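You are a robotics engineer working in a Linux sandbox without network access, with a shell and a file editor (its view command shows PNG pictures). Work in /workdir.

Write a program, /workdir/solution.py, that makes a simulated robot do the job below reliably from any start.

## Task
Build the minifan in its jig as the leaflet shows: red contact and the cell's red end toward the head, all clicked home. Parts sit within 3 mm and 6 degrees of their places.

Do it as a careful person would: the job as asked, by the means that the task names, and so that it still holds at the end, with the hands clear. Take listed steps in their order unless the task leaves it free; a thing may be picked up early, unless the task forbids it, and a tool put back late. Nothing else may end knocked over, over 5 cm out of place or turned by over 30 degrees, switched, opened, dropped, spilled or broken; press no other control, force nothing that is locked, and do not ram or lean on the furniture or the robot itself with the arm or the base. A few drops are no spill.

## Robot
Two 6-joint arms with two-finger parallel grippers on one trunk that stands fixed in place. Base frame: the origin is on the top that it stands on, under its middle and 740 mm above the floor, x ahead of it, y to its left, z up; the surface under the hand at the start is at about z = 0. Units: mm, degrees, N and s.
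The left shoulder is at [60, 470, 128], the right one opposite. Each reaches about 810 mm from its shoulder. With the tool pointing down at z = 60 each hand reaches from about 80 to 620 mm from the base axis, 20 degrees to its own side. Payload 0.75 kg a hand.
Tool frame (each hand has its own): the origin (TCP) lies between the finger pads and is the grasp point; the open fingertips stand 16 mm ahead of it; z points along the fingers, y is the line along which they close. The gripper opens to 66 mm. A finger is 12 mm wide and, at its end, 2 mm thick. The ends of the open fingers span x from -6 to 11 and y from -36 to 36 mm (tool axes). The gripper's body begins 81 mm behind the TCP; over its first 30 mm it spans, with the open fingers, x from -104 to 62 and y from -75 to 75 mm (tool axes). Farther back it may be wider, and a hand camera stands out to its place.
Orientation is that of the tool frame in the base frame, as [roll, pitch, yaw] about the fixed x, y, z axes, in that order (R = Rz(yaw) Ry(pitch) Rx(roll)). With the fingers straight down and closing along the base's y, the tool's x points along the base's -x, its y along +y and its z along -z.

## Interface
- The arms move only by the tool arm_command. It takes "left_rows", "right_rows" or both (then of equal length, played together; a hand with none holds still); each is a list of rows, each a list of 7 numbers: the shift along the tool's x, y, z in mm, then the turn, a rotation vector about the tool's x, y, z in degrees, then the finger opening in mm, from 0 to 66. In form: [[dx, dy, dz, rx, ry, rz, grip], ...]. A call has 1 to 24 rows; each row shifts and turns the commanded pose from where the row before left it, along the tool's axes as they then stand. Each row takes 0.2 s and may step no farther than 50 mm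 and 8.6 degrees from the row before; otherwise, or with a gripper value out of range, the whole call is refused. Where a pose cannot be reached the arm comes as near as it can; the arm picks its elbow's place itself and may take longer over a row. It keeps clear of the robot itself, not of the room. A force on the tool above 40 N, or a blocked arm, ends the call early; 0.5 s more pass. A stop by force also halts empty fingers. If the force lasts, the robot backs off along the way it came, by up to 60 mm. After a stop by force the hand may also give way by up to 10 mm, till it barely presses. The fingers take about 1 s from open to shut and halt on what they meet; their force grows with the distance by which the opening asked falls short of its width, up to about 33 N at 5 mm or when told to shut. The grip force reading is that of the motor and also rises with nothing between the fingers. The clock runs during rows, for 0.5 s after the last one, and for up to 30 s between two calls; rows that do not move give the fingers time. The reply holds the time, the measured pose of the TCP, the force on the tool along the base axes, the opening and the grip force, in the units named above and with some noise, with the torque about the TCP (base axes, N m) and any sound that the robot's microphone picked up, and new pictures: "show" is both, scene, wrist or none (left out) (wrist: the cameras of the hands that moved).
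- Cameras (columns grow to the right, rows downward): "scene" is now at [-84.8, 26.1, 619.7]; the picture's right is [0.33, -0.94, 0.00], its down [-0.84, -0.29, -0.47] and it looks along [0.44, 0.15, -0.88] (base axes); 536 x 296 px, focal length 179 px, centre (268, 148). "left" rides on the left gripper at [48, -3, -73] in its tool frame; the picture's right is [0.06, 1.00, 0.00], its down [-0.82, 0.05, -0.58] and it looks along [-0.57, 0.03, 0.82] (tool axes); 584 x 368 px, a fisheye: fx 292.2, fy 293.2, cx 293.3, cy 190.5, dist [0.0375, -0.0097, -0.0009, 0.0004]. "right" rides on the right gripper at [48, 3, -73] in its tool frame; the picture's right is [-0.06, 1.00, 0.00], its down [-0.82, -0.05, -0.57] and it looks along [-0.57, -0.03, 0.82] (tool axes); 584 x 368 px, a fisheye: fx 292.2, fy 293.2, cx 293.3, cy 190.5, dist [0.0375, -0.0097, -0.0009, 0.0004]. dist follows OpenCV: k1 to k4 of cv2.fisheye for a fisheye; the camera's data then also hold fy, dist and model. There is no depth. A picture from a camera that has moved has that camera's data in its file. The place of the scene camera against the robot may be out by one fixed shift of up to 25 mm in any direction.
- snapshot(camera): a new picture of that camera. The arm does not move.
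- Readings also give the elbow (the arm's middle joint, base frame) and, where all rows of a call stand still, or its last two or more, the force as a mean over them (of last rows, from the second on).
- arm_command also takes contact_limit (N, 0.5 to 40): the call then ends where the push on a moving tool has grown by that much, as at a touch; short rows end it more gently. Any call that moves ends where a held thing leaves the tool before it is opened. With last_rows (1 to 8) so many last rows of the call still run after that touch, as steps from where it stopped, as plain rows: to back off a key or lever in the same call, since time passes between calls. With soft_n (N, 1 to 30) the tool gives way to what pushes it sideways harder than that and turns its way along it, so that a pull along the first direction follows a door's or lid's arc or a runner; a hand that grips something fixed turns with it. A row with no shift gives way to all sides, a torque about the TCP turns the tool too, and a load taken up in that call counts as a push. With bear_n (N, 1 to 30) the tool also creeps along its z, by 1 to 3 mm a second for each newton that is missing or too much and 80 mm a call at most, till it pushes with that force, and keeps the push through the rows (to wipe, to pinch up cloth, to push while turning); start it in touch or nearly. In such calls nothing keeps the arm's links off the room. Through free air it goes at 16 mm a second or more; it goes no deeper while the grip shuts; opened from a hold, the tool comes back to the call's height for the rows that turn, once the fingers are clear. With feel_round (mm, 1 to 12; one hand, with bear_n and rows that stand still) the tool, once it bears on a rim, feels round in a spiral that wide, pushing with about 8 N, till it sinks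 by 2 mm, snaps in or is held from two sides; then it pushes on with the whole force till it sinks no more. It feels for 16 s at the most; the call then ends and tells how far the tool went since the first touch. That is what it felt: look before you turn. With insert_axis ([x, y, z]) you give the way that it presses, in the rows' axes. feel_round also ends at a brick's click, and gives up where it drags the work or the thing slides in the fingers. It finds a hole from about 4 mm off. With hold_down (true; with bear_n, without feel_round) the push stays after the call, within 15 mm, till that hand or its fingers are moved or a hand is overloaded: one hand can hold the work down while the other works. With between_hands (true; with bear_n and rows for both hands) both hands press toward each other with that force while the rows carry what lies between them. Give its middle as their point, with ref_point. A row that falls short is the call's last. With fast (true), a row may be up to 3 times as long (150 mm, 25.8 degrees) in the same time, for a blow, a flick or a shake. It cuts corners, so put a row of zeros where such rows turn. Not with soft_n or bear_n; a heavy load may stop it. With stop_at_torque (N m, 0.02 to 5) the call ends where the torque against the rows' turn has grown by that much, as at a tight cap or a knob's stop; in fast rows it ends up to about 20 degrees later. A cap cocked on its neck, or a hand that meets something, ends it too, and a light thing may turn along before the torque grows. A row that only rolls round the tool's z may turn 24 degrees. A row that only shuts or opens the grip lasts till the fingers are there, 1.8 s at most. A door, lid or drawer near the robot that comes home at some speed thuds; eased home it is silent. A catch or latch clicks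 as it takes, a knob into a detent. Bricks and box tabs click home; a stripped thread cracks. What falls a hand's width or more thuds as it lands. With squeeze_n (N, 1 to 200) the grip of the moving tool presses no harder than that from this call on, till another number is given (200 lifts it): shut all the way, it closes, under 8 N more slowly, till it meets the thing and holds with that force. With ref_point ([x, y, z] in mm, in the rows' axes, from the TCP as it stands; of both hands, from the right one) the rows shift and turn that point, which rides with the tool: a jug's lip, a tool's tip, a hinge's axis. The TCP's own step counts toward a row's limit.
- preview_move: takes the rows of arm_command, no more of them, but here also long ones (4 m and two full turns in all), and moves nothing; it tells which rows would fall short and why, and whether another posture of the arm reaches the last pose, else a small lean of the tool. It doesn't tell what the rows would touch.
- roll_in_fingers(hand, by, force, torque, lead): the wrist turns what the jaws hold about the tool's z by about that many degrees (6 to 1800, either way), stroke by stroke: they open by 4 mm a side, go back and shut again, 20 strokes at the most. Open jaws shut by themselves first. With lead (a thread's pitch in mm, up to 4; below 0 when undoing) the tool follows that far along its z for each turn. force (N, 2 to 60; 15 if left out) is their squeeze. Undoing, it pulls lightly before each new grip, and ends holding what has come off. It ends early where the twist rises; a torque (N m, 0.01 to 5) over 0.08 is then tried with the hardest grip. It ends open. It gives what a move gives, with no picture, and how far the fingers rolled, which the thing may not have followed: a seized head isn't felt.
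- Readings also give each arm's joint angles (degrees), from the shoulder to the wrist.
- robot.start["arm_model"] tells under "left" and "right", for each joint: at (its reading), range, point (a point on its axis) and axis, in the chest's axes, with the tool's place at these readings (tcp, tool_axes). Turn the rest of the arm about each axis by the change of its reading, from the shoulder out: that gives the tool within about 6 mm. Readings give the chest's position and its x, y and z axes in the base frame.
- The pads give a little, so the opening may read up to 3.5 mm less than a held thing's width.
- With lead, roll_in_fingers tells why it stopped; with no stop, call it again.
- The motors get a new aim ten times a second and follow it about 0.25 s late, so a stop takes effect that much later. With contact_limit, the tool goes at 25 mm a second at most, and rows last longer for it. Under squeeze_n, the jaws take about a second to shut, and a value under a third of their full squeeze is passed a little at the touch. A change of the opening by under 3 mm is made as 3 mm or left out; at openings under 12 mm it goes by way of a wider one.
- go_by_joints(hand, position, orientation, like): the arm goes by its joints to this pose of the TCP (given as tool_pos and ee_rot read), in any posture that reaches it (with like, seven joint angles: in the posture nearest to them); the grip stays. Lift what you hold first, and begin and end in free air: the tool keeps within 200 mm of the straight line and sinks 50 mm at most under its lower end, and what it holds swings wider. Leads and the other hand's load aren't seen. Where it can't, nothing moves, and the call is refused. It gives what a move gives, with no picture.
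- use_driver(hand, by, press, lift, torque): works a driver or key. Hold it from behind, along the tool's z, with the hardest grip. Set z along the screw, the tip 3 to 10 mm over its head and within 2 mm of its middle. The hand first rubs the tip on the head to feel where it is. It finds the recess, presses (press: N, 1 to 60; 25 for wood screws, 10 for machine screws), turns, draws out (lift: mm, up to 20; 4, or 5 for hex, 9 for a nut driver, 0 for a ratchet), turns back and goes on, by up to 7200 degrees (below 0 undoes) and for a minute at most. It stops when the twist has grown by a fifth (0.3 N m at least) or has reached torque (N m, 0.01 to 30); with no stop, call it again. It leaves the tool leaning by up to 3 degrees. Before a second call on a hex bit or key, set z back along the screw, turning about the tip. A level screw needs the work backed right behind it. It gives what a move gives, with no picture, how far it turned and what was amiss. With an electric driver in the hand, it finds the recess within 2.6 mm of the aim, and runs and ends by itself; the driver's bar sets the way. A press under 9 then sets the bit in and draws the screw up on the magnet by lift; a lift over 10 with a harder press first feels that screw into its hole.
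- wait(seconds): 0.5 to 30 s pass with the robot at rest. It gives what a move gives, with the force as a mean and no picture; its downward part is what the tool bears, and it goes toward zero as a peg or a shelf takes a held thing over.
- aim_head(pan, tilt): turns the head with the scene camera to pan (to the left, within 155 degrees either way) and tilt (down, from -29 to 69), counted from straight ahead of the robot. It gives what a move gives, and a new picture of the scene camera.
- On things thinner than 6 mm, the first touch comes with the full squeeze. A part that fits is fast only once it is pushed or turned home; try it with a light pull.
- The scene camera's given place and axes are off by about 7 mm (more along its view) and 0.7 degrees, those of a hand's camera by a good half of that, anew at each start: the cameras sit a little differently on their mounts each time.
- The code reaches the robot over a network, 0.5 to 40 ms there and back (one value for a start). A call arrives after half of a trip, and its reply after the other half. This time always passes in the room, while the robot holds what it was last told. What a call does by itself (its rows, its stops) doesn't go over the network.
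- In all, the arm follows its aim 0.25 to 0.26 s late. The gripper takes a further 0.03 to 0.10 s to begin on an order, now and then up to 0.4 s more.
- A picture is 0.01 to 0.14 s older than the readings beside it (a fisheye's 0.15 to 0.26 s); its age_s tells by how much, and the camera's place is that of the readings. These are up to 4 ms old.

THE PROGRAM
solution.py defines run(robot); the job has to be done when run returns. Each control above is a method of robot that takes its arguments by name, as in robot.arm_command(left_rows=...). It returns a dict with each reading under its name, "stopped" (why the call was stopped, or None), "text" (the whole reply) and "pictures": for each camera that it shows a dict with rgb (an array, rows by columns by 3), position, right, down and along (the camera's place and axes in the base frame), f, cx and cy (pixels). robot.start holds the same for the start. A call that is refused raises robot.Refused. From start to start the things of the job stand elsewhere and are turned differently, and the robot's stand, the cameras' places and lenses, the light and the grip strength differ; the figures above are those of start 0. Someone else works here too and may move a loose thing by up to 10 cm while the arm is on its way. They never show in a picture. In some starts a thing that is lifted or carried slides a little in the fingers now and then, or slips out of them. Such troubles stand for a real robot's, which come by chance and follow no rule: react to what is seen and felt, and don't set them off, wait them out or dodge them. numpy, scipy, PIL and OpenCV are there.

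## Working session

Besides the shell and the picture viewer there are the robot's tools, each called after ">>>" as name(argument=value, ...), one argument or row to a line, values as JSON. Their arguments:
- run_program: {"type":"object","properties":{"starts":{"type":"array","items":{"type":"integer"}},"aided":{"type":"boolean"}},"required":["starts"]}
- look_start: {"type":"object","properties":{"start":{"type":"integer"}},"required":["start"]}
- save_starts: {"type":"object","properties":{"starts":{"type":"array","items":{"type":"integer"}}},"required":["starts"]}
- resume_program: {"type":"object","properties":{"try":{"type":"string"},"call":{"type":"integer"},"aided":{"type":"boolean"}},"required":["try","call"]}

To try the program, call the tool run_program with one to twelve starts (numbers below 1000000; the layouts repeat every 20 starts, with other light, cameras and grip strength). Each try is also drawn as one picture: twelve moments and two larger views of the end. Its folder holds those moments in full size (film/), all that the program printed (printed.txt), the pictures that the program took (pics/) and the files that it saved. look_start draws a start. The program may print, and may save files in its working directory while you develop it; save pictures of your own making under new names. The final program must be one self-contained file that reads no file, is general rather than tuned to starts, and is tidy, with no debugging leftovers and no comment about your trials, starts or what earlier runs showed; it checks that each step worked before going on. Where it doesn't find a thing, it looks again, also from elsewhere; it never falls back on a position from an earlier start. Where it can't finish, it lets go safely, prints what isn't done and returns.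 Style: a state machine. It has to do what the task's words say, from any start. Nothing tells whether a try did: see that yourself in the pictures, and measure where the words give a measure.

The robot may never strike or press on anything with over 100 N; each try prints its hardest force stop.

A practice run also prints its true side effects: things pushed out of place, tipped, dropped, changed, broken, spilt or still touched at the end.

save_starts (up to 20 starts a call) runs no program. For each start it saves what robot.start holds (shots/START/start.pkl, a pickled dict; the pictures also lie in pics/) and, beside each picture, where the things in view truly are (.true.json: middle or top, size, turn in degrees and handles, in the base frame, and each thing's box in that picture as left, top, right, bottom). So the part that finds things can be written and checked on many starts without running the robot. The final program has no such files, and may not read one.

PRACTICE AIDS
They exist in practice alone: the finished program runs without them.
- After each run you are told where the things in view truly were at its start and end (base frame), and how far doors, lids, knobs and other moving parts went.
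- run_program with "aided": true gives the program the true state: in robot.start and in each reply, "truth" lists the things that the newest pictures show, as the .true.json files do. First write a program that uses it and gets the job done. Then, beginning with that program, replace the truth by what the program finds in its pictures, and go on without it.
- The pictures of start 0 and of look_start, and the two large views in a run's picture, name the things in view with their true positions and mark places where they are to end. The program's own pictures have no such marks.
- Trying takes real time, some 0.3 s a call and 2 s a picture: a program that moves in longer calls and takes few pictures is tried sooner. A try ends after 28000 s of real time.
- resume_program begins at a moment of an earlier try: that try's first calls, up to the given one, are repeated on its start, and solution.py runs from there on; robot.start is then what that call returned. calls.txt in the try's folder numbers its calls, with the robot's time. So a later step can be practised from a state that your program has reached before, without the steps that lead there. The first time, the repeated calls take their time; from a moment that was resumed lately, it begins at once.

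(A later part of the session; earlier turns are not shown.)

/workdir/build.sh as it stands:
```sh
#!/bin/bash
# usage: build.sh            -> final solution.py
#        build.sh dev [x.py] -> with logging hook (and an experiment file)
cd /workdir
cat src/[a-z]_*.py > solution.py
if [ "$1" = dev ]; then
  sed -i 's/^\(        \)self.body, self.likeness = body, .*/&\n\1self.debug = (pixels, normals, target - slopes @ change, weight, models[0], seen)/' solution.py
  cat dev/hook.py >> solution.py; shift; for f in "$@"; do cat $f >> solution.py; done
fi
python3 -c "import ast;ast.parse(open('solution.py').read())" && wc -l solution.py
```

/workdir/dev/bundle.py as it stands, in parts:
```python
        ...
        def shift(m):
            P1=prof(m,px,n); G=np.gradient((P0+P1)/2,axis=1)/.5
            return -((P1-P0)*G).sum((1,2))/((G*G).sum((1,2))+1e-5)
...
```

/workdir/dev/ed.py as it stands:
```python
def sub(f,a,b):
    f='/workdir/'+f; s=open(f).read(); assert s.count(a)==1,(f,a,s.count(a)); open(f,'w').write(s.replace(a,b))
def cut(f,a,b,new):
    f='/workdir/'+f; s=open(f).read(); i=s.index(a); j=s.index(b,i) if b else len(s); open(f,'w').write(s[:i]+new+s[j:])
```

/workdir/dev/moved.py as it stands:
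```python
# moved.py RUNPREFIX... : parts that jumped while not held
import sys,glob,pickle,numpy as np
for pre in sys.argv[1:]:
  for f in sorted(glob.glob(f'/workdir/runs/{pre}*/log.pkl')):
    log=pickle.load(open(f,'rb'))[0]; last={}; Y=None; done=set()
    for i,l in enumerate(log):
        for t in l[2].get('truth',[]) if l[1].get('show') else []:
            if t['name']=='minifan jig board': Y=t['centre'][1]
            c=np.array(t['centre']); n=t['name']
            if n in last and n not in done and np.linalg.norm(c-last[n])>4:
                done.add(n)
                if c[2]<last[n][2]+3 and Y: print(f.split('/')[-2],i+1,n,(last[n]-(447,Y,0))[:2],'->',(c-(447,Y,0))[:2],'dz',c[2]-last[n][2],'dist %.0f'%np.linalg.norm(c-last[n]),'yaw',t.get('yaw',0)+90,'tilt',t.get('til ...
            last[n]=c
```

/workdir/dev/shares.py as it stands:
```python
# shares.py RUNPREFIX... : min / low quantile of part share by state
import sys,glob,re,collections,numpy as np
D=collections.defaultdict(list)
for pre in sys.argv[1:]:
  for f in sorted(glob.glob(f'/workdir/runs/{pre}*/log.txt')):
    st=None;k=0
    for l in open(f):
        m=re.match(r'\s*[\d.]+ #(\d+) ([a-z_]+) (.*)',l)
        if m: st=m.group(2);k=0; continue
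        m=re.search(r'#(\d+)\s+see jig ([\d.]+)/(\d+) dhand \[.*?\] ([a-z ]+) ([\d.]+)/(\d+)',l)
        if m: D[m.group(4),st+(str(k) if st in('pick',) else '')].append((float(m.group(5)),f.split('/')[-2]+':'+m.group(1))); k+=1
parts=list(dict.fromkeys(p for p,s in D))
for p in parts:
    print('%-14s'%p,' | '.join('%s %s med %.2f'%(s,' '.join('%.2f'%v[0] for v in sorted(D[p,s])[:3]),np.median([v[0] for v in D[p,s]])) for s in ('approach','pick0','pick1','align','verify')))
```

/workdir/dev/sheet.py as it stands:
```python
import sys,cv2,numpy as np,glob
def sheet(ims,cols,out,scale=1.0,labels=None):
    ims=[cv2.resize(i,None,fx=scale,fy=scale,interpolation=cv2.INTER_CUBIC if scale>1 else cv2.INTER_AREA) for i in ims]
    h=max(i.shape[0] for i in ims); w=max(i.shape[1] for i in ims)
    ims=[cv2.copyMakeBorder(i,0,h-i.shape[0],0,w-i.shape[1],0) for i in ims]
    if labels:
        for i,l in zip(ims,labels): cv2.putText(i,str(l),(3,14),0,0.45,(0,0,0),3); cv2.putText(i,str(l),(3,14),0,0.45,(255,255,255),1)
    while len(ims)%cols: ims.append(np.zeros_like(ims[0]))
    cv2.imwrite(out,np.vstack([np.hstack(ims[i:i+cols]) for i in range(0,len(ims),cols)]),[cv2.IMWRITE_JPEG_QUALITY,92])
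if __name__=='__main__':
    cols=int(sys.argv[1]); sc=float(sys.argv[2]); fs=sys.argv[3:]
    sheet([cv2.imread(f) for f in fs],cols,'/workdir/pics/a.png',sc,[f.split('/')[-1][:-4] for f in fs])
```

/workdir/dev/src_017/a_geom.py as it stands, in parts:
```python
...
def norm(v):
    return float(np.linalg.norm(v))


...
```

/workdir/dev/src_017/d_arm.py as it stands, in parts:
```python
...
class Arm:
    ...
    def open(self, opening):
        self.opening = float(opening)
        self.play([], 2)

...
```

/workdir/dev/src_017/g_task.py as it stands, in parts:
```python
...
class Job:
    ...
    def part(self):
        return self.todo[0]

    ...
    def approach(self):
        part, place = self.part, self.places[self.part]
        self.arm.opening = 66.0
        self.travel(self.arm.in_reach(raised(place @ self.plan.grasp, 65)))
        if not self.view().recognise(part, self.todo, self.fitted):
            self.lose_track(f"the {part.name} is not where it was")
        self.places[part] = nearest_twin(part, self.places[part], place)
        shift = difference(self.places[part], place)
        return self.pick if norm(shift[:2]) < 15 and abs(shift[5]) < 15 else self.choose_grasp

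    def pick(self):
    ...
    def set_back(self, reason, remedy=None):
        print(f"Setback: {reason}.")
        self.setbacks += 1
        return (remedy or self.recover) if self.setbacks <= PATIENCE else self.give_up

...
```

```bash
cd /workdir/dev && python3 - <<'EOF'
from ed import *
sub('src/g_task.py','''        return self.pick if norm(shift[:2]) < 15 and abs(shift[5]) < 15 else self.choose_grasp
''','''        if norm(shift[:2]) < 15 and abs(shift[5]) < 15:
            return self.pick
        return self.set_back(f"the {part.name} lies otherwise than it seemed", self.choose_grasp)
''')
EOF
cd .. && ./build.sh dev
```

```text
1593 solution.py
```

>>> run_program(
  starts=[122,124,126,112,113,114,115,116,117,118,119,142],
  aided=true,
)

```text
start 122: the program ran to its end; ended at 551 s after 496 calls; force stops 0; side effects: none; picture: runs/019_start122/film.png
truly, at the start (base frame, mm): small motor middle [360.0, 145.0, 34.0], turned -90.0 degrees; circuit board middle [275.0, 145.0, 29.0], turned -90.0 degrees; red contact plate middle [330.0, -100.0, 30.0], turned -90.0 degrees; black contact plate middle [330.0, -180.0, 30.0], turned -90.0 degrees; battery cell middle [445.0, -280.0, 30.0], turned -90.0 degrees; strap eye middle [310.0, -270.0, 28.0], turned -90.0 degrees; motor clamp middle [350.0, 225.0, 29.0], turned -90.0 degrees; fan rotor middle [463.0, 178.0, 29.0], turned -90.0 degrees; fan grille middle [453.0, 315.0, 40.0], turned -90.0 degrees; grille centre cap middle [335.0, 310.0, 27.0], turned -90.0 degrees; push button middle [270.0, 225.0, 27.0], turned -90.0 degrees; switch cover middle [470.0, -95.0, 31.0], turned -90.0 degrees; battery lid middle [447.0, -187.0, 31.0], turned -90.0 degrees; minifan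 shell middle [384.0, 25.0, 29.0], turned -90.0 degrees; minifan jig board middle [375.0, 25.0, 14.0], turned -90.0 degrees; minifan leaflet middle [640.0, 25.0, 133.0], turned -90.0 degrees
truly, at the end (base frame, mm): circuit board middle [378.0, 25.0, 34.0], turned -91.0 degrees; red contact plate middle [357.0, 25.0, 32.0], turned -90.0 degrees; black contact plate middle [287.0, 24.0, 32.0], turned -90.0 degrees; battery cell middle [322.0, 25.0, 33.0], turned -90.0 degrees; strap eye middle [266.0, 25.0, 30.0], turned -90.0 degrees; motor clamp middle [447.0, 25.0, 31.0], turned -90.0 degrees; fan rotor middle [447.0, 23.0, 48.0], turned -90.0 degrees; fan grille middle [447.0, 25.0, 50.0], turned -90.0 degrees; grille centre cap middle [447.0, 25.0, 65.0], turned -90.0 degrees; push button middle [378.0, 25.0, 43.0], turned -90.0 degrees; switch cover middle [379.0, 25.0, 35.0], turned -90.0 degrees; battery lid middle [316.0, 25.0, 35.0], turned -90.0 degrees; folded yellow t-shirt middle [315.0, -522.0, 31.0], turned -89.0 degrees; folded yellow t-shirt middle [325.0, -518.0, 10.0], turned -91.0 degrees
The minifan is built.

start 124: the program ran to its end; ended at 555 s after 506 calls; force stops 0; side effects: none; picture: runs/019_start124/film.png
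truly, at the start (base frame, mm): small motor middle [360.0, 145.0, 34.0], turned -90.0 degrees; circuit board middle [275.0, 145.0, 29.0], turned -90.0 degrees; red contact plate middle [330.0, -100.0, 30.0], turned -90.0 degrees; black contact plate middle [330.0, -180.0, 30.0], turned -90.0 degrees; battery cell middle [445.0, -280.0, 30.0], turned -90.0 degrees; strap eye middle [310.0, -270.0, 28.0], turned -90.0 degrees; motor clamp middle [350.0, 225.0, 29.0], turned -90.0 degrees; fan rotor middle [463.0, 178.0, 29.0], turned -90.0 degrees; fan grille middle [453.0, 315.0, 40.0], turned -90.0 degrees; grille centre cap middle [335.0, 310.0, 27.0], turned -90.0 degrees; push button middle [270.0, 225.0, 27.0], turned -90.0 degrees; switch cover middle [470.0, -95.0, 31.0], turned -90.0 degrees; battery lid middle [447.0, -187.0, 31.0], turned -90.0 degrees; minifan shell middle [384.0, 25.0, 29.0], turned -90.0 degrees; minifan jig board middle [375.0, 25.0, 14.0], turned -90.0 degrees; minifan leaflet middle [640.0, 25.0, 133.0], turned -90.0 degrees
truly, at the end (base frame, mm): circuit board middle [379.0, 25.0, 34.0], turned -89.0 degrees; red contact plate middle [357.0, 25.0, 32.0], turned -91.0 degrees; black contact plate middle [288.0, 25.0, 32.0], turned -90.0 degrees; battery cell middle [323.0, 24.0, 33.0], turned -90.0 degrees; strap eye middle [267.0, 25.0, 30.0], turned -90.0 degrees; motor clamp middle [447.0, 25.0, 31.0], turned -90.0 degrees; fan rotor middle [448.0, 23.0, 48.0], turned -90.0 degrees; fan grille middle [447.0, 25.0, 50.0], turned -90.0 degrees; grille centre cap middle [447.0, 25.0, 65.0], turned -89.0 degrees; push button middle [379.0, 25.0, 43.0], turned -90.0 degrees; switch cover middle [379.0, 25.0, 35.0], turned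 -90.0 degrees; battery lid middle [316.0, 25.0, 35.0], turned -90.0 degrees; folded yellow t-shirt middle [315.0, -522.0, 31.0], turned -89.0 degrees; folded yellow t-shirt middle [325.0, -518.0, 10.0], turned -91.0 degrees
Setback: the strap eye does not go in.
The minifan is built.

start 126: the program ran to its end; ended at 566 s after 490 calls; force stops 0; side effects: none; picture: runs/019_start126/film.png
truly, at the start (base frame, mm): small motor middle [360.0, 145.0, 34.0], turned -90.0 degrees; circuit board middle [275.0, 145.0, 29.0], turned -90.0 degrees; red contact plate middle [330.0, -100.0, 30.0], turned -90.0 degrees; black contact plate middle [330.0, -180.0, 30.0], turned -90.0 degrees; battery cell middle [445.0, -280.0, 30.0], turned -90.0 degrees; strap eye middle [310.0, -270.0, 28.0], turned -90.0 degrees; motor clamp middle [350.0, 225.0, 29.0], turned -90.0 degrees; fan rotor middle [463.0, 178.0, 29.0], turned -90.0 degrees; fan grille middle [453.0, 315.0, 40.0], turned -90.0 degrees; grille centre cap middle [335.0, 310.0, 27.0], turned -90.0 degrees; push button middle [270.0, 225.0, 27.0], turned -90.0 degrees; switch cover middle [470.0, -95.0, 31.0], turned -90.0 degrees; battery lid middle [447.0, -187.0, 31.0], turned -90.0 degrees; minifan shell middle [384.0, 25.0, 29.0], turned -90.0 degrees; minifan jig board middle [375.0, 25.0, 14.0], turned -90.0 degrees; minifan leaflet middle [640.0, 25.0, 133.0], turned -90.0 degrees
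truly, at the end (base frame, mm): circuit board middle [380.0, 25.0, 34.0], turned -90.0 degrees; red contact plate middle [358.0, 26.0, 32.0], turned -90.0 degrees; black contact plate middle [288.0, 25.0, 32.0], turned -90.0 degrees; battery cell middle [323.0, 26.0, 33.0], turned -90.0 degrees; strap eye middle [267.0, 26.0, 30.0], turned -89.0 degrees; motor clamp middle [447.0, 25.0, 31.0], turned -90.0 degrees; fan rotor middle [447.0, 23.0, 48.0], turned -91.0 degrees; fan grille middle [447.0, 25.0, 50.0], turned -90.0 degrees; grille centre cap middle [447.0, 25.0, 65.0], turned -90.0 degrees; push button middle [380.0, 25.0, 43.0], turned -92.0 degrees; switch cover middle [379.0, 25.0, 35.0], turned -90.0 degrees; battery lid middle [316.0, 26.0, 35.0], turned -90.0 degrees; folded yellow t-shirt middle [315.0, -522.0, 31.0], turned -89.0 degrees; folded yellow t-shirt middle [325.0, -518.0, 10.0], turned -91.0 degrees
Setback: the circuit board does not go in.
Setback: the button is not between the fingers.
The minifan is built.

start 112: the program ran to its end; ended at 688 s after 577 calls; force stops 0; side effects: none; picture: runs/019_start112/film.png
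truly, at the start (base frame, mm): small motor middle [360.0, 195.0, 34.0], turned -90.0 degrees; circuit board middle [275.0, 195.0, 29.0], turned -90.0 degrees; red contact plate middle [330.0, -50.0, 30.0], turned -90.0 degrees; black contact plate middle [330.0, -130.0, 30.0], turned -90.0 degrees; battery cell middle [445.0, -230.0, 30.0], turned -90.0 degrees; strap eye middle [310.0, -220.0, 28.0], turned -90.0 degrees; motor clamp middle [350.0, 275.0, 29.0], turned -90.0 degrees; fan rotor middle [463.0, 228.0, 29.0], turned -90.0 degrees; fan grille middle [453.0, 365.0, 40.0], turned -90.0 degrees; grille centre cap middle [335.0, 360.0, 27.0], turned -90.0 degrees; push button middle [270.0, 275.0, 27.0], turned -90.0 degrees; switch cover middle [470.0, -45.0, 31.0], turned -90.0 degrees; battery lid middle [447.0, -137.0, 31.0], turned -90.0 degrees; minifan shell middle [384.0, 75.0, 29.0], turned -90.0 degrees; minifan jig board middle [375.0, 75.0, 14.0], turned -90.0 degrees; minifan leaflet middle [640.0, 75.0, 133.0], turned -90.0 degrees
truly, at the end (base frame, mm): red contact plate middle [357.0, 75.0, 32.0], turned -90.0 degrees; black contact plate middle [287.0, 75.0, 32.0], turned -89.0 degrees; battery cell middle [323.0, 75.0, 32.0], turned -89.0 degrees; strap eye middle [266.0, 74.0, 30.0], turned -90.0 degrees; motor clamp middle [447.0, 75.0, 31.0], turned -90.0 degrees; fan rotor middle [447.0, 73.0, 48.0], turned -89.0 degrees; fan grille middle [447.0, 75.0, 50.0], turned -89.0 degrees; grille centre cap middle [447.0, 75.0, 65.0], turned -90.0 degrees; push button middle [379.0, 75.0, 43.0], turned -89.0 degrees; switch cover middle [379.0, 75.0, 35.0], turned -90.0 degrees; battery lid middle [316.0, 75.0, 35.0], turned -90.0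 degrees; folded yellow t-shirt middle [315.0, -472.0, 31.0], turned -89.0 degrees; folded yellow t-shirt middle [325.0, -468.0, 10.0], turned -91.0 degrees; minifan shell middle [384.0, 75.0, 29.0], turned -90.0 degrees; minifan jig board middle [375.0, 75.0, 14.0], turned -90.0 degrees; yellow t-shirt middle [610.0, -466.0, 28.0], its own corners (two of the hem, then the upper outer ends) [[547.0, -448.0, 2.0], [576.0, -535.0, 2.0], [606.0, -562.0, 1.0], [566.0, -383.0, 1.0]], the middle of its top edge [710.0, -487.0, 2.0], 20% lying open
Setback: the circuit board does not go in.
Setback: the battery lid does not go in.
The minifan is built.

start 113: the program ran to its end; ended at 673 s after 547 calls; force stops 0; side effects: none; picture: runs/019_start113/film.png
truly, at the start (base frame, mm): small motor middle [360.0, 195.0, 34.0], turned -90.0 degrees; circuit board middle [275.0, 195.0, 29.0], turned -90.0 degrees; red contact plate middle [330.0, -50.0, 30.0], turned -90.0 degrees; black contact plate middle [330.0, -130.0, 30.0], turned -90.0 degrees; battery cell middle [445.0, -230.0, 30.0], turned -90.0 degrees; strap eye middle [310.0, -220.0, 28.0], turned -90.0 degrees; motor clamp middle [350.0, 275.0, 29.0], turned -90.0 degrees; fan rotor middle [463.0, 228.0, 29.0], turned -90.0 degrees; fan grille middle [453.0, 365.0, 40.0], turned -90.0 degrees; grille centre cap middle [335.0, 360.0, 27.0], turned -90.0 degrees; push button middle [270.0, 275.0, 27.0], turned -90.0 degrees; switch cover middle [470.0, -45.0, 31.0], turned -90.0 degrees; battery lid middle [447.0, -137.0, 31.0], turned -90.0 degrees; minifan shell middle [384.0, 75.0, 29.0], turned -90.0 degrees; minifan jig board middle [375.0, 75.0, 14.0], turned -90.0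 degrees; minifan leaflet middle [640.0, 75.0, 133.0], turned -90.0 degrees
truly, at the end (base frame, mm): red contact plate middle [357.0, 74.0, 32.0], turned -90.0 degrees; black contact plate middle [287.0, 74.0, 32.0], turned -90.0 degrees; battery cell middle [322.0, 74.0, 32.0], turned -90.0 degrees; strap eye middle [267.0, 74.0, 30.0], turned -90.0 degrees; motor clamp middle [447.0, 75.0, 31.0], turned -91.0 degrees; fan rotor middle [447.0, 72.0, 48.0], turned -90.0 degrees; fan grille middle [447.0, 75.0, 50.0], turned -90.0 degrees; grille centre cap middle [447.0, 75.0, 65.0], turned -91.0 degrees; push button middle [378.0, 75.0, 43.0], turned -90.0 degrees; switch cover middle [379.0, 75.0, 35.0], turned -90.0 degrees; battery lid middle [316.0, 75.0, 35.0], turned -90.0 degrees; folded yellow t-shirt middle [315.0, -472.0, 31.0], turned -89.0 degrees; folded yellow t-shirt middle [325.0, -468.0, 10.0], turned -91.0 degrees; minifan shell middle [384.0, 75.0, 29.0], turned -90.0 degrees; minifan jig board middle [375.0, 75.0, 14.0], turned -90.0 degrees; yellow t-shirt middle [610.0, -466.0, 28.0], its own corners (two of the hem, then the upper outer ends) [[547.0, -448.0, 2.0], [576.0, -535.0, 2.0], [606.0, -562.0, 1.0], [566.0, -383.0, 1.0]], the middle of its top edge [710.0, -487.0, 2.0], 20% lying open
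Setback: the motor is not between the fingers.
Setback: the black contact is not where it was.
The minifan is built.

start 114: the program ran to its end; ended at 641 s after 551 calls; force stops 0; side effects: none; picture: runs/019_start114/film.png
truly, at the start (base frame, mm): small motor middle [360.0, 195.0, 34.0], turned -90.0 degrees; circuit board middle [275.0, 195.0, 29.0], turned -90.0 degrees; red contact plate middle [330.0, -50.0, 30.0], turned -90.0 degrees; black contact plate middle [330.0, -130.0, 30.0], turned -90.0 degrees; battery cell middle [445.0, -230.0, 30.0], turned -90.0 degrees; strap eye middle [310.0, -220.0, 28.0], turned -90.0 degrees; motor clamp middle [350.0, 275.0, 29.0], turned -90.0 degrees; fan rotor middle [463.0, 228.0, 29.0], turned -90.0 degrees; fan grille middle [453.0, 365.0, 40.0], turned -90.0 degrees; grille centre cap middle [335.0, 360.0, 27.0], turned -90.0 degrees; push button middle [270.0, 275.0, 27.0], turned -90.0 degrees; switch cover middle [470.0, -45.0, 31.0], turned -90.0 degrees; battery lid middle [447.0, -137.0, 31.0], turned -90.0 degrees; minifan shell middle [384.0, 75.0, 29.0], turned -90.0 degrees; minifan jig board middle [375.0, 75.0, 14.0], turned -90.0 degrees; minifan leaflet middle [640.0, 75.0, 133.0], turned -90.0 degrees
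truly, at the end (base frame, mm): red contact plate middle [357.0, 75.0, 32.0], turned -90.0 degrees; black contact plate middle [287.0, 76.0, 32.0], turned -90.0 degrees; battery cell middle [323.0, 76.0, 32.0], turned -90.0 degrees; strap eye middle [267.0, 75.0, 30.0], turned -90.0 degrees; motor clamp middle [447.0, 75.0, 31.0], turned -90.0 degrees; fan rotor middle [448.0, 73.0, 48.0], turned -90.0 degrees; fan grille middle [447.0, 75.0, 50.0], turned -90.0 degrees; grille centre cap middle [447.0, 75.0, 65.0], turned -90.0 degrees; push button middle [379.0, 76.0, 43.0], turned -90.0 degrees; switch cover middle [379.0, 75.0, 35.0], turned -90.0 degrees; battery lid middle [316.0, 76.0, 35.0], turned -90.0 degrees; folded yellow t-shirt middle [315.0, -472.0, 31.0], turned -89.0 degrees; folded yellow t-shirt middle [325.0, -468.0, 10.0], turned -91.0 degrees; minifan shell middle [384.0, 75.0, 29.0], turned -90.0 degrees; minifan jig board middle [375.0, 75.0, 14.0], turned -90.0 degrees; yellow t-shirt middle [610.0, -466.0, 28.0], its own corners (two of the hem, then the upper outer ends) [[547.0, -448.0, 2.0], [576.0, -535.0, 2.0], [606.0, -562.0, 1.0], [566.0, -383.0, 1.0]], the middle of its top edge [710.0, -487.0, 2.0], 20% lying open
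The minifan is built.

start 115: the program ran to its end; ended at 647 s after 559 calls; force stops 0; side effects: none; picture: runs/019_start115/film.png
truly, at the start (base frame, mm): small motor middle [360.0, 195.0, 34.0], turned -90.0 degrees; circuit board middle [275.0, 195.0, 29.0], turned -90.0 degrees; red contact plate middle [330.0, -50.0, 30.0], turned -90.0 degrees; black contact plate middle [330.0, -130.0, 30.0], turned -90.0 degrees; battery cell middle [445.0, -230.0, 30.0], turned -90.0 degrees; strap eye middle [310.0, -220.0, 28.0], turned -90.0 degrees; motor clamp middle [350.0, 275.0, 29.0], turned -90.0 degrees; fan rotor middle [463.0, 228.0, 29.0], turned -90.0 degrees; fan grille middle [453.0, 365.0, 40.0], turned -90.0 degrees; grille centre cap middle [335.0, 360.0, 27.0], turned -90.0 degrees; push button middle [270.0, 275.0, 27.0], turned -90.0 degrees; switch cover middle [470.0, -45.0, 31.0], turned -90.0 degrees; battery lid middle [447.0, -137.0, 31.0], turned -90.0 degrees; minifan shell middle [384.0, 75.0, 29.0], turned -90.0 degrees; minifan jig board middle [375.0, 75.0, 14.0], turned -90.0 degrees; minifan leaflet middle [640.0, 75.0, 133.0], turned -90.0 degrees
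truly, at the end (base frame, mm): circuit board middle [378.0, 75.0, 34.0], turned -90.0 degrees; red contact plate middle [357.0, 75.0, 32.0], turned -90.0 degrees; black contact plate middle [287.0, 75.0, 32.0], turned -89.0 degrees; strap eye middle [266.0, 75.0, 30.0], turned -90.0 degrees; motor clamp middle [446.0, 75.0, 31.0], turned -90.0 degrees; fan rotor middle [446.0, 73.0, 48.0], turned -90.0 degrees; fan grille middle [446.0, 75.0, 50.0], turned -89.0 degrees; grille centre cap middle [446.0, 75.0, 65.0], turned -88.0 degrees; push button middle [378.0, 75.0, 43.0], turned -90.0 degrees; switch cover middle [378.0, 75.0, 35.0], turned -90.0 degrees; battery lid middle [316.0, 75.0, 35.0], turned -90.0 degrees; folded yellow t-shirt middle [315.0, -472.0, 31.0], turned -89.0 degrees; folded yellow t-shirt middle [325.0, -468.0, 10.0], turned -91.0 degrees; minifan shell middle [383.0, 75.0, 29.0], turned -90.0 degrees; minifan jig board middle [375.0, 75.0, 14.0], turned -90.0 degrees; yellow t-shirt middle [610.0, -466.0, 28.0], its own corners (two of the hem, then the upper outer ends) [[547.0, -448.0, 2.0], [576.0, -535.0, 2.0], [606.0, -562.0, 1.0], [566.0, -384.0, 1.0]], the middle of its top edge [710.0, -487.0, 2.0], 20% lying open
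Setback: the circuit board does not go in.
Setback: the cell seems to be out of reach.
The minifan is built.

start 116: the program ran to its end; ended at 590 s after 514 calls; force stops 0; side effects: none; picture: runs/019_start116/film.png
truly, at the start (base frame, mm): small motor middle [360.0, 195.0, 34.0], turned -90.0 degrees; circuit board middle [275.0, 195.0, 29.0], turned -90.0 degrees; red contact plate middle [330.0, -50.0, 30.0], turned -90.0 degrees; black contact plate middle [330.0, -130.0, 30.0], turned -90.0 degrees; battery cell middle [445.0, -230.0, 30.0], turned -90.0 degrees; strap eye middle [310.0, -220.0, 28.0], turned -90.0 degrees; motor clamp middle [350.0, 275.0, 29.0], turned -90.0 degrees; fan rotor middle [463.0, 228.0, 29.0], turned -90.0 degrees; fan grille middle [453.0, 365.0, 40.0], turned -90.0 degrees; grille centre cap middle [335.0, 360.0, 27.0], turned -90.0 degrees; push button middle [270.0, 275.0, 27.0], turned -90.0 degrees; switch cover middle [470.0, -45.0, 31.0], turned -90.0 degrees; battery lid middle [447.0, -137.0, 31.0], turned -90.0 degrees; minifan shell middle [384.0, 75.0, 29.0], turned -90.0 degrees; minifan jig board middle [375.0, 75.0, 14.0], turned -90.0 degrees; minifan leaflet middle [640.0, 75.0, 133.0], turned -90.0 degrees
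truly, at the end (base frame, mm): red contact plate middle [357.0, 76.0, 32.0], turned -90.0 degrees; black contact plate middle [288.0, 76.0, 32.0], turned -90.0 degrees; battery cell middle [323.0, 75.0, 32.0], turned -89.0 degrees; strap eye middle [267.0, 76.0, 30.0], turned -90.0 degrees; motor clamp middle [447.0, 75.0, 31.0], turned -90.0 degrees; fan rotor middle [447.0, 73.0, 48.0], turned -90.0 degrees; fan grille middle [447.0, 75.0, 50.0], turned -90.0 degrees; grille centre cap middle [447.0, 75.0, 65.0], turned -89.0 degrees; push button middle [379.0, 75.0, 43.0], turned -90.0 degrees; switch cover middle [379.0, 75.0, 35.0], turned -90.0 degrees; battery lid middle [316.0, 75.0, 35.0], turned -90.0 degrees; folded yellow t-shirt middle [315.0, -472.0, 31.0], turned -89.0 degrees; folded yellow t-shirt middle [325.0, -468.0, 10.0], turned -91.0 degrees; minifan shell middle [384.0, 75.0, 29.0], turned -90.0 degrees; minifan jig board middle [375.0, 75.0, 14.0], turned -90.0 degrees; yellow t-shirt middle [610.0, -466.0, 28.0], its own corners (two of the hem, then the upper outer ends) [[547.0, -448.0, 2.0], [576.0, -535.0, 2.0], [606.0, -562.0, 1.0], [566.0, -383.0, 1.0]], the middle of its top edge [710.0, -487.0, 2.0], 20% lying open
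The minifan is built.

start 117: the program ran to its end; ended at 620 s after 541 calls; force stops 0; side effects: none; picture: runs/019_start117/film.png
truly, at the start (base frame, mm): small motor middle [360.0, 195.0, 34.0], turned -90.0 degrees; circuit board middle [275.0, 195.0, 29.0], turned -90.0 degrees; red contact plate middle [330.0, -50.0, 30.0], turned -90.0 degrees; black contact plate middle [330.0, -130.0, 30.0], turned -90.0 degrees; battery cell middle [445.0, -230.0, 30.0], turned -90.0 degrees; strap eye middle [310.0, -220.0, 28.0], turned -90.0 degrees; motor clamp middle [350.0, 275.0, 29.0], turned -90.0 degrees; fan rotor middle [463.0, 228.0, 29.0], turned -90.0 degrees; fan grille middle [453.0, 365.0, 40.0], turned -90.0 degrees; grille centre cap middle [335.0, 360.0, 27.0], turned -90.0 degrees; push button middle [270.0, 275.0, 27.0], turned -90.0 degrees; switch cover middle [470.0, -45.0, 31.0], turned -90.0 degrees; battery lid middle [447.0, -137.0, 31.0], turned -90.0 degrees; minifan shell middle [384.0, 75.0, 29.0], turned -90.0 degrees; minifan jig board middle [375.0, 75.0, 14.0], turned -90.0 degrees; minifan leaflet middle [640.0, 75.0, 133.0], turned -90.0 degrees
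truly, at the end (base frame, mm): circuit board middle [380.0, 76.0, 34.0], turned -91.0 degrees; red contact plate middle [358.0, 75.0, 32.0], turned -90.0 degrees; black contact plate middle [288.0, 76.0, 32.0], turned -90.0 degrees; strap eye middle [268.0, 75.0, 30.0], turned -90.0 degrees; motor clamp middle [447.0, 75.0, 31.0], turned -102.0 degrees; fan rotor middle [448.0, 73.0, 48.0], turned -90.0 degrees; fan grille middle [447.0, 75.0, 50.0], turned -90.0 degrees; grille centre cap middle [447.0, 75.0, 65.0], turned -90.0 degrees; push button middle [380.0, 76.0, 43.0], turned -91.0 degrees; switch cover middle [379.0, 75.0, 35.0], turned -90.0 degrees; battery lid middle [317.0, 75.0, 35.0], turned -90.0 degrees; folded yellow t-shirt middle [315.0, -472.0, 31.0], turned -89.0 degrees; folded yellow t-shirt middle [325.0, -468.0, 10.0], turned -91.0 degrees; minifan shell middle [384.0, 75.0, 29.0], turned -90.0 degrees; minifan jig board middle [375.0, 75.0, 14.0], turned -90.0 degrees; yellow t-shirt middle [610.0, -466.0, 28.0], its own corners (two of the hem, then the upper outer ends) [[547.0, -448.0, 2.0], [576.0, -535.0, 2.0], [606.0, -562.0, 1.0], [566.0, -384.0, 1.0]], the middle of its top edge [710.0, -487.0, 2.0], 20% lying open
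Setback: the motor clamp is not between the fingers.
Setback: the black contact does not go in.
Setback: the cell lies otherwise than it seemed.
The minifan is built.

start 118: the program ran to its end; ended at 719 s after 610 calls; force stops 0; side effects: none; picture: runs/019_start118/film.png
truly, at the start (base frame, mm): small motor middle [360.0, 195.0, 34.0], turned -90.0 degrees; circuit board middle [275.0, 195.0, 29.0], turned -90.0 degrees; red contact plate middle [330.0, -50.0, 30.0], turned -90.0 degrees; black contact plate middle [330.0, -130.0, 30.0], turned -90.0 degrees; battery cell middle [445.0, -230.0, 30.0], turned -90.0 degrees; strap eye middle [310.0, -220.0, 28.0], turned -90.0 degrees; motor clamp middle [350.0, 275.0, 29.0], turned -90.0 degrees; fan rotor middle [463.0, 228.0, 29.0], turned -90.0 degrees; fan grille middle [453.0, 365.0, 40.0], turned -90.0 degrees; grille centre cap middle [335.0, 360.0, 27.0], turned -90.0 degrees; push button middle [270.0, 275.0, 27.0], turned -90.0 degrees; switch cover middle [470.0, -45.0, 31.0], turned -90.0 degrees; battery lid middle [447.0, -137.0, 31.0], turned -90.0 degrees; minifan shell middle [384.0, 75.0, 29.0], turned -90.0 degrees; minifan jig board middle [375.0, 75.0, 14.0], turned -90.0 degrees; minifan leaflet middle [640.0, 75.0, 133.0], turned -90.0 degrees
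truly, at the end (base frame, mm): red contact plate middle [357.0, 75.0, 32.0], turned -90.0 degrees; black contact plate middle [287.0, 75.0, 32.0], turned -90.0 degrees; battery cell middle [321.0, 74.0, 32.0], turned -90.0 degrees; strap eye middle [266.0, 74.0, 30.0], turned -89.0 degrees; motor clamp middle [446.0, 75.0, 31.0], turned -86.0 degrees; fan rotor middle [447.0, 73.0, 48.0], turned -90.0 degrees; fan grille middle [446.0, 75.0, 50.0], turned -90.0 degrees; grille centre cap middle [446.0, 75.0, 65.0], turned -90.0 degrees; push button middle [379.0, 75.0, 43.0], turned -90.0 degrees; switch cover middle [378.0, 75.0, 35.0], turned -90.0 degrees; battery lid middle [316.0, 75.0, 35.0], turned -90.0 degrees; folded yellow t-shirt middle [315.0, -472.0, 31.0], turned -89.0 degrees; folded yellow t-shirt middle [325.0, -468.0, 10.0], turned -91.0 degrees; minifan shell middle [383.0, 75.0, 29.0], turned -90.0 degrees; minifan jig board middle [375.0, 75.0, 14.0], turned -90.0 degrees; yellow t-shirt middle [610.0, -466.0, 28.0], its own corners (two of the hem, then the upper outer ends) [[547.0, -448.0, 2.0], [576.0, -535.0, 2.0], [606.0, -562.0, 1.0], [566.0, -383.0, 1.0]], the middle of its top edge [710.0, -487.0, 2.0], 20% lying open
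Setback: the grille is not between the fingers.
The minifan is built.

start 119: the program ran to its end; ended at 749 s after 656 calls; force stops 0; side effects: none; picture: runs/019_start119/film.png
truly, at the start (base frame, mm): small motor middle [360.0, 195.0, 34.0], turned -90.0 degrees; circuit board middle [275.0, 195.0, 29.0], turned -90.0 degrees; red contact plate middle [330.0, -50.0, 30.0], turned -90.0 degrees; black contact plate middle [330.0, -130.0, 30.0], turned -90.0 degrees; battery cell middle [445.0, -230.0, 30.0], turned -90.0 degrees; strap eye middle [310.0, -220.0, 28.0], turned -90.0 degrees; motor clamp middle [350.0, 275.0, 29.0], turned -90.0 degrees; fan rotor middle [463.0, 228.0, 29.0], turned -90.0 degrees; fan grille middle [453.0, 365.0, 40.0], turned -90.0 degrees; grille centre cap middle [335.0, 360.0, 27.0], turned -90.0 degrees; push button middle [270.0, 275.0, 27.0], turned -90.0 degrees; switch cover middle [470.0, -45.0, 31.0], turned -90.0 degrees; battery lid middle [447.0, -137.0, 31.0], turned -90.0 degrees; minifan shell middle [384.0, 75.0, 29.0], turned -90.0 degrees; minifan jig board middle [375.0, 75.0, 14.0], turned -90.0 degrees; minifan leaflet middle [640.0, 75.0, 133.0], turned -90.0 degrees
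truly, at the end (base frame, mm): red contact plate middle [357.0, 74.0, 32.0], turned -90.0 degrees; black contact plate middle [287.0, 74.0, 32.0], turned -90.0 degrees; battery cell middle [322.0, 75.0, 33.0], turned -90.0 degrees; strap eye middle [266.0, 74.0, 30.0], turned -90.0 degrees; motor clamp middle [446.0, 75.0, 31.0], turned -89.0 degrees; fan rotor middle [447.0, 72.0, 48.0], turned -90.0 degrees; fan grille middle [446.0, 75.0, 50.0], turned -90.0 degrees; grille centre cap middle [446.0, 75.0, 65.0], turned -90.0 degrees; push button middle [379.0, 74.0, 43.0], turned -92.0 degrees; switch cover middle [378.0, 75.0, 35.0], turned -90.0 degrees; battery lid middle [316.0, 75.0, 35.0], turned -90.0 degrees; folded yellow t-shirt middle [315.0, -472.0, 31.0], turned -89.0 degrees; folded yellow t-shirt middle [325.0, -468.0, 10.0], turned -91.0 degrees; minifan shell middle [383.0, 75.0, 29.0], turned -90.0 degrees; minifan jig board middle [375.0, 75.0, 14.0], turned -90.0 degrees; yellow t-shirt middle [610.0, -466.0, 28.0], its own corners (two of the hem, then the upper outer ends) [[547.0, -448.0, 2.0], [576.0, -535.0, 2.0], [606.0, -562.0, 1.0], [566.0, -384.0, 1.0]], the middle of its top edge [710.0, -487.0, 2.0], 20% lying open
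Setback: the motor is not between the fingers.
Setback: the circuit board does not go in.
Setback: the circuit board does not go in.
Setback: the strap eye does not go in.
The minifan is built.

start 142: the program ran to its end; ended at 658 s after 590 calls; force stops 0; side effects: none; picture: runs/019_start142/film.png
truly, at the start (base frame, mm): small motor middle [360.0, 145.0, 34.0], turned -90.0 degrees; circuit board middle [275.0, 145.0, 29.0], turned -90.0 degrees; red contact plate middle [330.0, -100.0, 30.0], turned -90.0 degrees; black contact plate middle [330.0, -180.0, 30.0], turned -90.0 degrees; battery cell middle [445.0, -280.0, 30.0], turned -90.0 degrees; strap eye middle [310.0, -270.0, 28.0], turned -90.0 degrees; motor clamp middle [350.0, 225.0, 29.0], turned -90.0 degrees; fan rotor middle [463.0, 178.0, 29.0], turned -90.0 degrees; fan grille middle [453.0, 315.0, 40.0], turned -90.0 degrees; grille centre cap middle [335.0, 310.0, 27.0], turned -90.0 degrees; push button middle [270.0, 225.0, 27.0], turned -90.0 degrees; switch cover middle [470.0, -95.0, 31.0], turned -90.0 degrees; battery lid middle [447.0, -187.0, 31.0], turned -90.0 degrees; minifan shell middle [384.0, 25.0, 29.0], turned -90.0 degrees; minifan jig board middle [375.0, 25.0, 14.0], turned -90.0 degrees; minifan leaflet middle [640.0, 25.0, 133.0], turned -90.0 degrees
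truly, at the end (base frame, mm): red contact plate middle [357.0, 25.0, 32.0], turned -90.0 degrees; black contact plate middle [287.0, 25.0, 32.0], turned -90.0 degrees; battery cell middle [322.0, 26.0, 33.0], turned -90.0 degrees; strap eye middle [267.0, 26.0, 30.0], turned -90.0 degrees; motor clamp middle [447.0, 25.0, 31.0], turned -90.0 degrees; fan rotor middle [447.0, 23.0, 48.0], turned -91.0 degrees; fan grille middle [447.0, 25.0, 50.0], turned -90.0 degrees; grille centre cap middle [447.0, 25.0, 65.0], turned -91.0 degrees; push button middle [379.0, 26.0, 43.0], turned -90.0 degrees; switch cover middle [379.0, 25.0, 35.0], turned -90.0 degrees; battery lid middle [316.0, 25.0, 35.0], turned -90.0 degrees; folded yellow t-shirt middle [315.0, -522.0, 31.0], turned -89.0 degrees; folded yellow t-shirt middle [325.0, -518.0, 10.0], turned -91.0 degrees
Setback: the motor is not where it was.
Setback: the circuit board does not go in.
The minifan is built.
```

```bash
cd /workdir && ./build.sh; cd dev; cat > ends.py <<'EOF'
# ends.py RUNPREFIX: last true pose of each part against the shell
import sys,glob,pickle,numpy as np,collections
np.set_printoptions(precision=1,suppress=True,linewidth=200)
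D=collections.defaultdict(list)
for pre in sys.argv[1:]:
  for f in sorted(glob.glob(f'/workdir/runs/{pre}*/log.pkl')):
    log=pickle.load(open(f,'rb'))[0]; last={}
    for l in log:
        if not l[1].get('show'): continue
        T={t['name']:t for t in l[2].get('truth',[])}
        if 'minifan shell' in T:
            for n,t in T.items(): last[n]=np.r_[np.array(t['centre'])-T['minifan shell']['centre'],t.get('yaw',0)+90,t.get('tilt',0)]
    for n,v in last.items(): D[n].append(v)
for n,v in D.items():
    if 'shirt' in n or 'leaflet' in n or 'board' in n and 'jig' in n: continue
    v=np.array(v); print(n.ljust(20),len(v),'min',v.min(0),'max',v.max(0))
EOF
python3 ends.py 015 018 019; python3 moved.py 019 | grep -v shirt; python3 shares.py 019 | cut -c1-200; ls ../pics | head -50
```

```text
1503 solution.py
small motor          27 min [62. -1.  7. -4.  0.] max [64.  1.  7. 11.  0.]
circuit board        27 min [-6. -1.  5. -1.  0.] max [-4.  1.  5.  1.  0.]
red contact plate    27 min [-27.  -1.   3.  -1.   0.] max [-26.   1.   3.   0.   0.]
black contact plate  27 min [-97.  -1.   3.  -1.   0.] max [-96.   1.   3.   1.   0.]
battery cell         27 min [-63.  -1.   3.   0.   0.] max [-60.   1.   4.   1.  23.]
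strap eye            27 min [-118.   -1.    1.    0.    0.] max [-116.    1.    1.    1.    1.]
motor clamp          27 min [ 63.   0.   2. -12.   0.] max [63.  0.  2.  4.  0.]
fan rotor            27 min [63. -3. 19. -1.  0.] max [64. -2. 19.  1.  0.]
fan grille           27 min [63.  0. 21.  0.  0.] max [63.  0. 21.  1.  0.]
grille centre cap    27 min [63.  0. 36. -1.  0.] max [63.  0. 36.  2.  0.]
push button          27 min [-6. -1. 14. -2.  0.] max [-4.  1. 14.  1.  0.]
switch cover         27 min [-5.  0.  6. -1.  0.] max [-5.  0.  6.  1.  0.]
battery lid          27 min [-68.   0.   6.   0.   0.] max [-67.   1.   6.   0.   0.]
minifan shell        27 min [0. 0. 0. 0. 0.] max [0. 0. 0. 0. 0.]
019_start113 16 small motor [-87. 120.] -> [-53. 177.] dz 0.0 dist 66 yaw -3.0 tilt 0
019_start117 40 motor clamp [-97. 200.] -> [-102.  121.] dz 0.0 dist 79 yaw -12.0 tilt 0
019_start118 158 fan grille [  6. 290.] -> [ -7. 237.] dz 0.0 dist 55 yaw 0.0 tilt 0
019_start119 15 small motor [-87. 120.] -> [-139.  169.] dz 0.0 dist 71 yaw -3.0 tilt 0
019_start126 242 push button [-177.  200.] -> [-166.  263.] dz 0.0 dist 64 yaw -1.0 tilt 0
019_start142 14 small motor [-87. 120.] -> [-153.   52.] dz 0.0 dist 95 yaw 5.0 tilt 0
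motor          approach 0.00 0.97 0.98 med 1.00 | pick0 0.00 0.00 0.95 med 0.96 | pick1 0.84 0.88 0.88 med 0.91 | align 0.63 0.67 0.68 med 0.73 | verify 0.92 0.93 0.95 med 0.96
motor clamp    approach 0.98 0.99 0.99 med 1.00 | pick0 0.00 0.87 0.93 med 0.94 | pick1 0.84 0.88 0.92 med 0.93 | align 0.48 0.60 0.62 med 0.80 | verify 0.95 0.95 0.98 med 0.99
rotor          approach 0.79 0.82 0.85 med 0.92 | pick0 0.68 0.75 0.77 med 0.81 | pick1 0.69 0.69 0.72 med 0.80 | align 0.82 0.85 0.86 med 0.93 | verify 0.83 0.89 0.94 med 0.96
grille         approach 0.79 0.80 0.85 med 0.87 | pick0 0.11 0.81 0.82 med 0.87 | pick1 0.82 0.82 0.85 med 0.87 | align 0.77 0.78 0.78 med 0.80 | verify 0.84 0.85 0.85 med 0.86
centre cap     approach 1.00 1.00 1.00 med 1.00 | pick0 1.00 1.00 1.00 med 1.00 | pick1 1.00 1.00 1.00 med 1.00 | align 0.99 1.00 1.00 med 1.00 | verify 0.81 0.82 0.82 med 1.00
circuit board  approach 0.93 0.94 0.95 med 0.95 | pick0 0.92 0.94 0.95 med 0.96 | pick1 0.91 0.92 0.92 med 0.94 | align 0.52 0.54 0.55 med 0.67 | verify 0.57 0.59 0.60 med 0.62
button         approach 1.00 1.00 1.00 med 1.00 | pick0 0.00 1.00 1.00 med 1.00 | pick1 0.88 0.93 0.98 med 1.00 | align 0.60 0.61 0.66 med 0.81 | verify 0.89 0.90 0.95 med 1.00
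switch cover   approach 1.00 1.00 1.00 med 1.00 | pick0 0.95 0.97 1.00 med 1.00 | pick1 0.83 0.86 0.90 med 1.00 | align 0.37 0.60 0.70 med 0.88 | verify 0.83 0.84 0.84 med 0.91
red contact    approach 0.56 0.76 0.84 med 1.00 | pick0 1.00 1.00 1.00 med 1.00 | pick1 0.97 0.97 0.98 med 1.00 | align 0.97 0.97 0.98 med 1.00 | verify 1.00 1.00 1.00 med 1.00
black contact  approach 0.00 1.00 1.00 med 1.00 | pick0 1.00 1.00 1.00 med 1.00 | pick1 1.00 1.00 1.00 med 1.00 | align 0.84 0.86 0.86 med 0.91 | verify 0.92 0.93 0.94 med 0.98
cell           approach 0.79 1.00 1.00 med 1.00 | pick0 1.00 1.00 1.00 med 1.00 | pick1 0.98 0.99 1.00 med 1.00 | align 0.73 0.75 0.76 med 0.85 | verify 0.59 0.61 0.61 med 0.64
strap eye      approach 0.96 0.96 0.99 med 1.00 | pick0 0.79 0.82 0.90 med 0.95 | pick1 0.81 0.85 0.87 med 0.92 | align 0.73 0.74 0.75 med 0.94 | verify 0.86 0.89 0.94 med 0.98
battery lid    approach 1.00 1.00 1.00 med 1.00 | pick0 1.00 1.00 1.00 med 1.00 | pick1 1.00 1.00 1.00 med 1.00 | align 1.00 1.00 1.00 med 1.00 | verify 1.00 1.00 1.00 med 1.00
a.png
b.png
```

```bash
cd /workdir/dev && python3 - <<'EOF'
import glob,pickle,numpy as np
for f in sorted(glob.glob('/workdir/runs/01[589]*/log.pkl')):
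    log=pickle.load(open(f,'rb'))[0]
    t=[t for l in log if l[1].get('show') for t in l[2].get('truth',[]) if t['name']=='battery cell'][-1]
    if t['tilt']>2: print(f.split('/')[-2],t)
EOF
ls ../runs/005_start9/pics | wc -l; python3 - <<'EOF'
import pickle,glob,json,numpy as np
for f in sorted(glob.glob('/workdir/runs/00[2-5]*/pics/*t.json')):
    p=json.load(open(f)); a=np.array(p['along']); c=np.array(p['position'])
    if a[0]>0.6: print(f[14:],c.round(),a.round(2))
EOF
```

```text
015_start31 {'name': 'battery cell', 'centre': [323.0, 74.0, 32.0], 'size': [18.0, 65.0, 18.0], 'yaw': -90.0, 'tilt': 19, 'foot_top_z': [21.0, 44.0]}
015_start34 {'name': 'battery cell', 'centre': [322.0, 75.0, 32.0], 'size': [18.0, 65.0, 18.0], 'yaw': -90.0, 'tilt': 22, 'foot_top_z': [21.0, 44.0]}
015_start36 {'name': 'battery cell', 'centre': [322.0, 75.0, 32.0], 'size': [18.0, 65.0, 18.0], 'yaw': -89.0, 'tilt': 23, 'foot_top_z': [21.0, 44.0]}
019_start119 {'name': 'battery cell', 'centre': [322.0, 75.0, 33.0], 'size': [18.0, 65.0, 18.0], 'yaw': -90.0, 'tilt': 11, 'foot_top_z': [22.0, 43.0]}
110
003_start2/pics/003_right.json [299. -32. 321.] [ 0.68 -0.03 -0.73]
003_start2/pics/004_right.json [ 437. -189.  267.] [ 0.61 -0.04 -0.79]
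003_start2/pics/006_right.json [ 435. -118.  266.] [ 0.61 -0.03 -0.79]
003_start2/pics/007_right.json [ 435. -117.  266.] [ 0.62 -0.03 -0.79]
003_start2/pics/008_right.json [ 435. -117.  266.] [ 0.62 -0.03 -0.79]
003_start2/pics/009_right.json [ 433. -114.  266.] [ 0.62 -0.03 -0.79]
003_start2/pics/011_right.json [ 374. -424.  194.] [ 0.61 -0.03 -0.8 ]
003_start2/pics/013_right.json [ 371. -344.  198.] [ 0.62 -0.02 -0.79]
003_start2/pics/014_right.json [ 371. -264.  198.] [ 0.62 -0.03 -0.79]
003_start2/pics/015_right.json [ 371. -185.  199.] [ 0.62 -0.03 -0.79]
003_start2/pics/016_right.json [ 371. -114.  199.] [ 0.62 -0.03 -0.79]
004_start8/pics/008_left.json [426.  78. 288.] [ 0.82 -0.03 -0.58]
004_start8/pics/009_left.json [559. -18. 293.] [ 0.74 -0.38 -0.55]
004_start8/pics/010_left.json [556.  32. 276.] [ 0.8  -0.2  -0.56]
004_start8/pics/011_left.json [553.  78. 278.] [ 0.83 -0.03 -0.56]
004_start8/pics/013_left.json [554. 150. 281.] [ 0.83 -0.02 -0.56]
004_start8/pics/014_left.json [555. 220. 283.] [ 0.83 -0.02 -0.56]
004_start8/pics/016_left.json [512. 223. 228.] [ 0.82 -0.04 -0.57]
004_start8/pics/017_left.json [511. 153. 222.] [ 0.81 -0.04 -0.58]
004_start8/pics/019_left.json [511.  82. 223.] [ 0.82 -0.04 -0.58]
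004_start8/pics/020_left.json [513.  28. 223.] [ 0.79 -0.2  -0.58]
004_start8/pics/021_left.json [520. -27. 222.] [ 0.73 -0.37 -0.58]
005_start9/pics/003_right.json [206. -47. 138.] [ 0.76 -0.04 -0.64]
005_start9/pics/004_right.json [ 208. -124.  132.] [ 0.76 -0.05 -0.65]
005_start9/pics/006_right.json [ 184. -218.  135.] [ 0.76 -0.04 -0.65]
005_start9/pics/007_right.json [ 321. -227.  136.] [ 0.76 -0.03 -0.64]
005_start9/pics/008_right.json [ 320. -136.  137.] [ 0.76 -0.03 -0.65]
005_start9/pics/009_right.json [346. -43. 138.] [ 0.77 -0.03 -0.64]
005_start9/pics/034_left.json [195. 356. 128.] [ 0.82  0.04 -0.57]
005_start9/pics/035_left.json [210. 276. 126.] [ 0.82  0.03 -0.57]
005_start9/pics/036_left.json [131. 271. 127.] [ 0.82  0.04 -0.57]
005_start9/pics/037_left.json [136. 195. 127.] [ 0.82  0.04 -0.56]
005_start9/pics/039_left.json [218. 195. 128.] [ 0.82  0.04 -0.57]
005_start9/pics/040_left.json [320. 225. 130.] [ 0.82  0.04 -0.57]
005_start9/pics/041_left.json [302. 360. 153.] [ 0.82  0.03 -0.58]
005_start9/pics/044_left.json [198.  74. 144.] [ 0.65  0.04 -0.76]
005_start9/pics/045_left.json [245.  74. 146.] [ 0.65  0.04 -0.76]
005_start9/pics/046_left.json [294.  74. 145.] [ 0.65  0.04 -0.76]
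005_start9/pics/047_left.json [356.  76. 147.] [ 0.65  0.04 -0.76]
```

```bash
cd /workdir/dev && for r in 015_start31 015_start34 019_start119; do echo $r; grep -E "(cell .*TRUE|^ *[0-9.]+ #[0-9]+ [a-z_]+ cell)" ../runs/$r/log.txt | sed -E 's/see jig.*TRUE/TRUE/; s/ +/ /g' | tr '\n' ';' | cut -c1-900; echo;  python3 - <<EOF
import pickle
log=pickle.load(open('/workdir/runs/$r/log.pkl','rb'))[0]; last=None
for i,l in enumerate(log):
    for t in l[2].get('truth',[]) if l[1].get('show') else []:
        if t['name']=='battery cell' and t['tilt']!=last: print('   ',i+1,t['centre'],t['tilt']); last=t['tilt']
EOF
done; python3 - <<'EOF'
import cv2
from sheet import sheet
ims=[cv2.imread(f'/workdir/runs/004_start8/pics/{i:03d}_left.png') for i in (10,11,13,20)]
ims=[i[:300,90:500] for i in ims]
sheet(ims,2,'/workdir/pics/a.png',1.8)
EOF
```

```text
015_start31
 514.2 #413 find_part cell; 541.4 #429 choose_grasp cell; 541.4 #429 approach cell; 548.4 #431 TRUE [ -2 -305] z0 yaw0 tilt0; 548.4 #431 pick cell; 552.3 #434 TRUE [ -2 -305] z0 yaw0 tilt0; 554.2 #436 TRUE [ -2 -305] z0 yaw0 tilt0; 561.5 #444 carry cell; 566.0 #447 align cell; 566.7 #448 TRUE [-125 -1] z29 yaw0 tilt3; 568.7 #450 TRUE [-125 0] z26 yaw0 tilt3; 579.8 #464 lower cell; 583.6 #469 press cell; 586.8 #473 release cell; 589.5 #475 verify cell; 590.2 #476 TRUE [-124 -1] z1 yaw0 tilt16;

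    5 [445.0, -230.0, 30.0] 0
    448 [322.0, 74.0, 59.0] 3
    476 [323.0, 74.0, 32.0] 16
    511 [323.0, 74.0, 32.0] 17
    573 [323.0, 74.0, 32.0] 19
015_start34
 558.2 #466 find_part cell; 584.5 #481 choose_grasp cell; 584.5 #481 approach cell; 591.5 #483 TRUE [ -2 -305] z0 yaw0 tilt0; 591.5 #483 pick cell; 596.2 #487 TRUE [ -2 -305] z0 yaw0 tilt0; 598.1 #489 TRUE [ -2 -305] z0 yaw0 tilt0; 601.5 #492 carry cell; 606.3 #495 align cell; 607.0 #496 TRUE [-123 -1] z33 yaw0 tilt1; 608.8 #498 TRUE [-124 -1] z25 yaw0 tilt1; 611.4 #501 lower cell; 616.0 #507 press cell; 619.2 #511 release cell; 621.5 #513 verify cell; 622.5 #514 TRUE [-125 -1] z0 yaw0 tilt22;

    4 [445.0, -230.0, 30.0] 0
    496 [324.0, 74.0, 64.0] 1
    514 [322.0, 74.0, 32.0] 22
019_start119
 570.5 #491 find_part cell; 597.7 #507 choose_grasp cell; 597.7 #507 approach cell; 604.6 #509 TRUE [ -2 -305] z0 yaw0 tilt0; 604.6 #509 pick cell; 607.7 #511 TRUE [ -2 -305] z0 yaw0 tilt0; 609.5 #513 TRUE [ -2 -305] z0 yaw0 tilt0; 615.2 #519 carry cell; 619.6 #522 align cell; 620.4 #523 TRUE [-123 -1] z34 yaw-1 tilt0; 626.8 #531 TRUE [-124 0] z26 yaw0 tilt1; 634.9 #541 lower cell; 641.8 #550 press cell; 644.8 #554 release cell; 647.0 #556 verify cell; 647.8 #557 TRUE [-124 -1] z0 yaw0 tilt22;

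    4 [445.0, -230.0, 30.0] 0
    531 [323.0, 75.0, 56.0] 1
    557 [323.0, 74.0, 32.0] 22
    585 [322.0, 75.0, 33.0] 11
```

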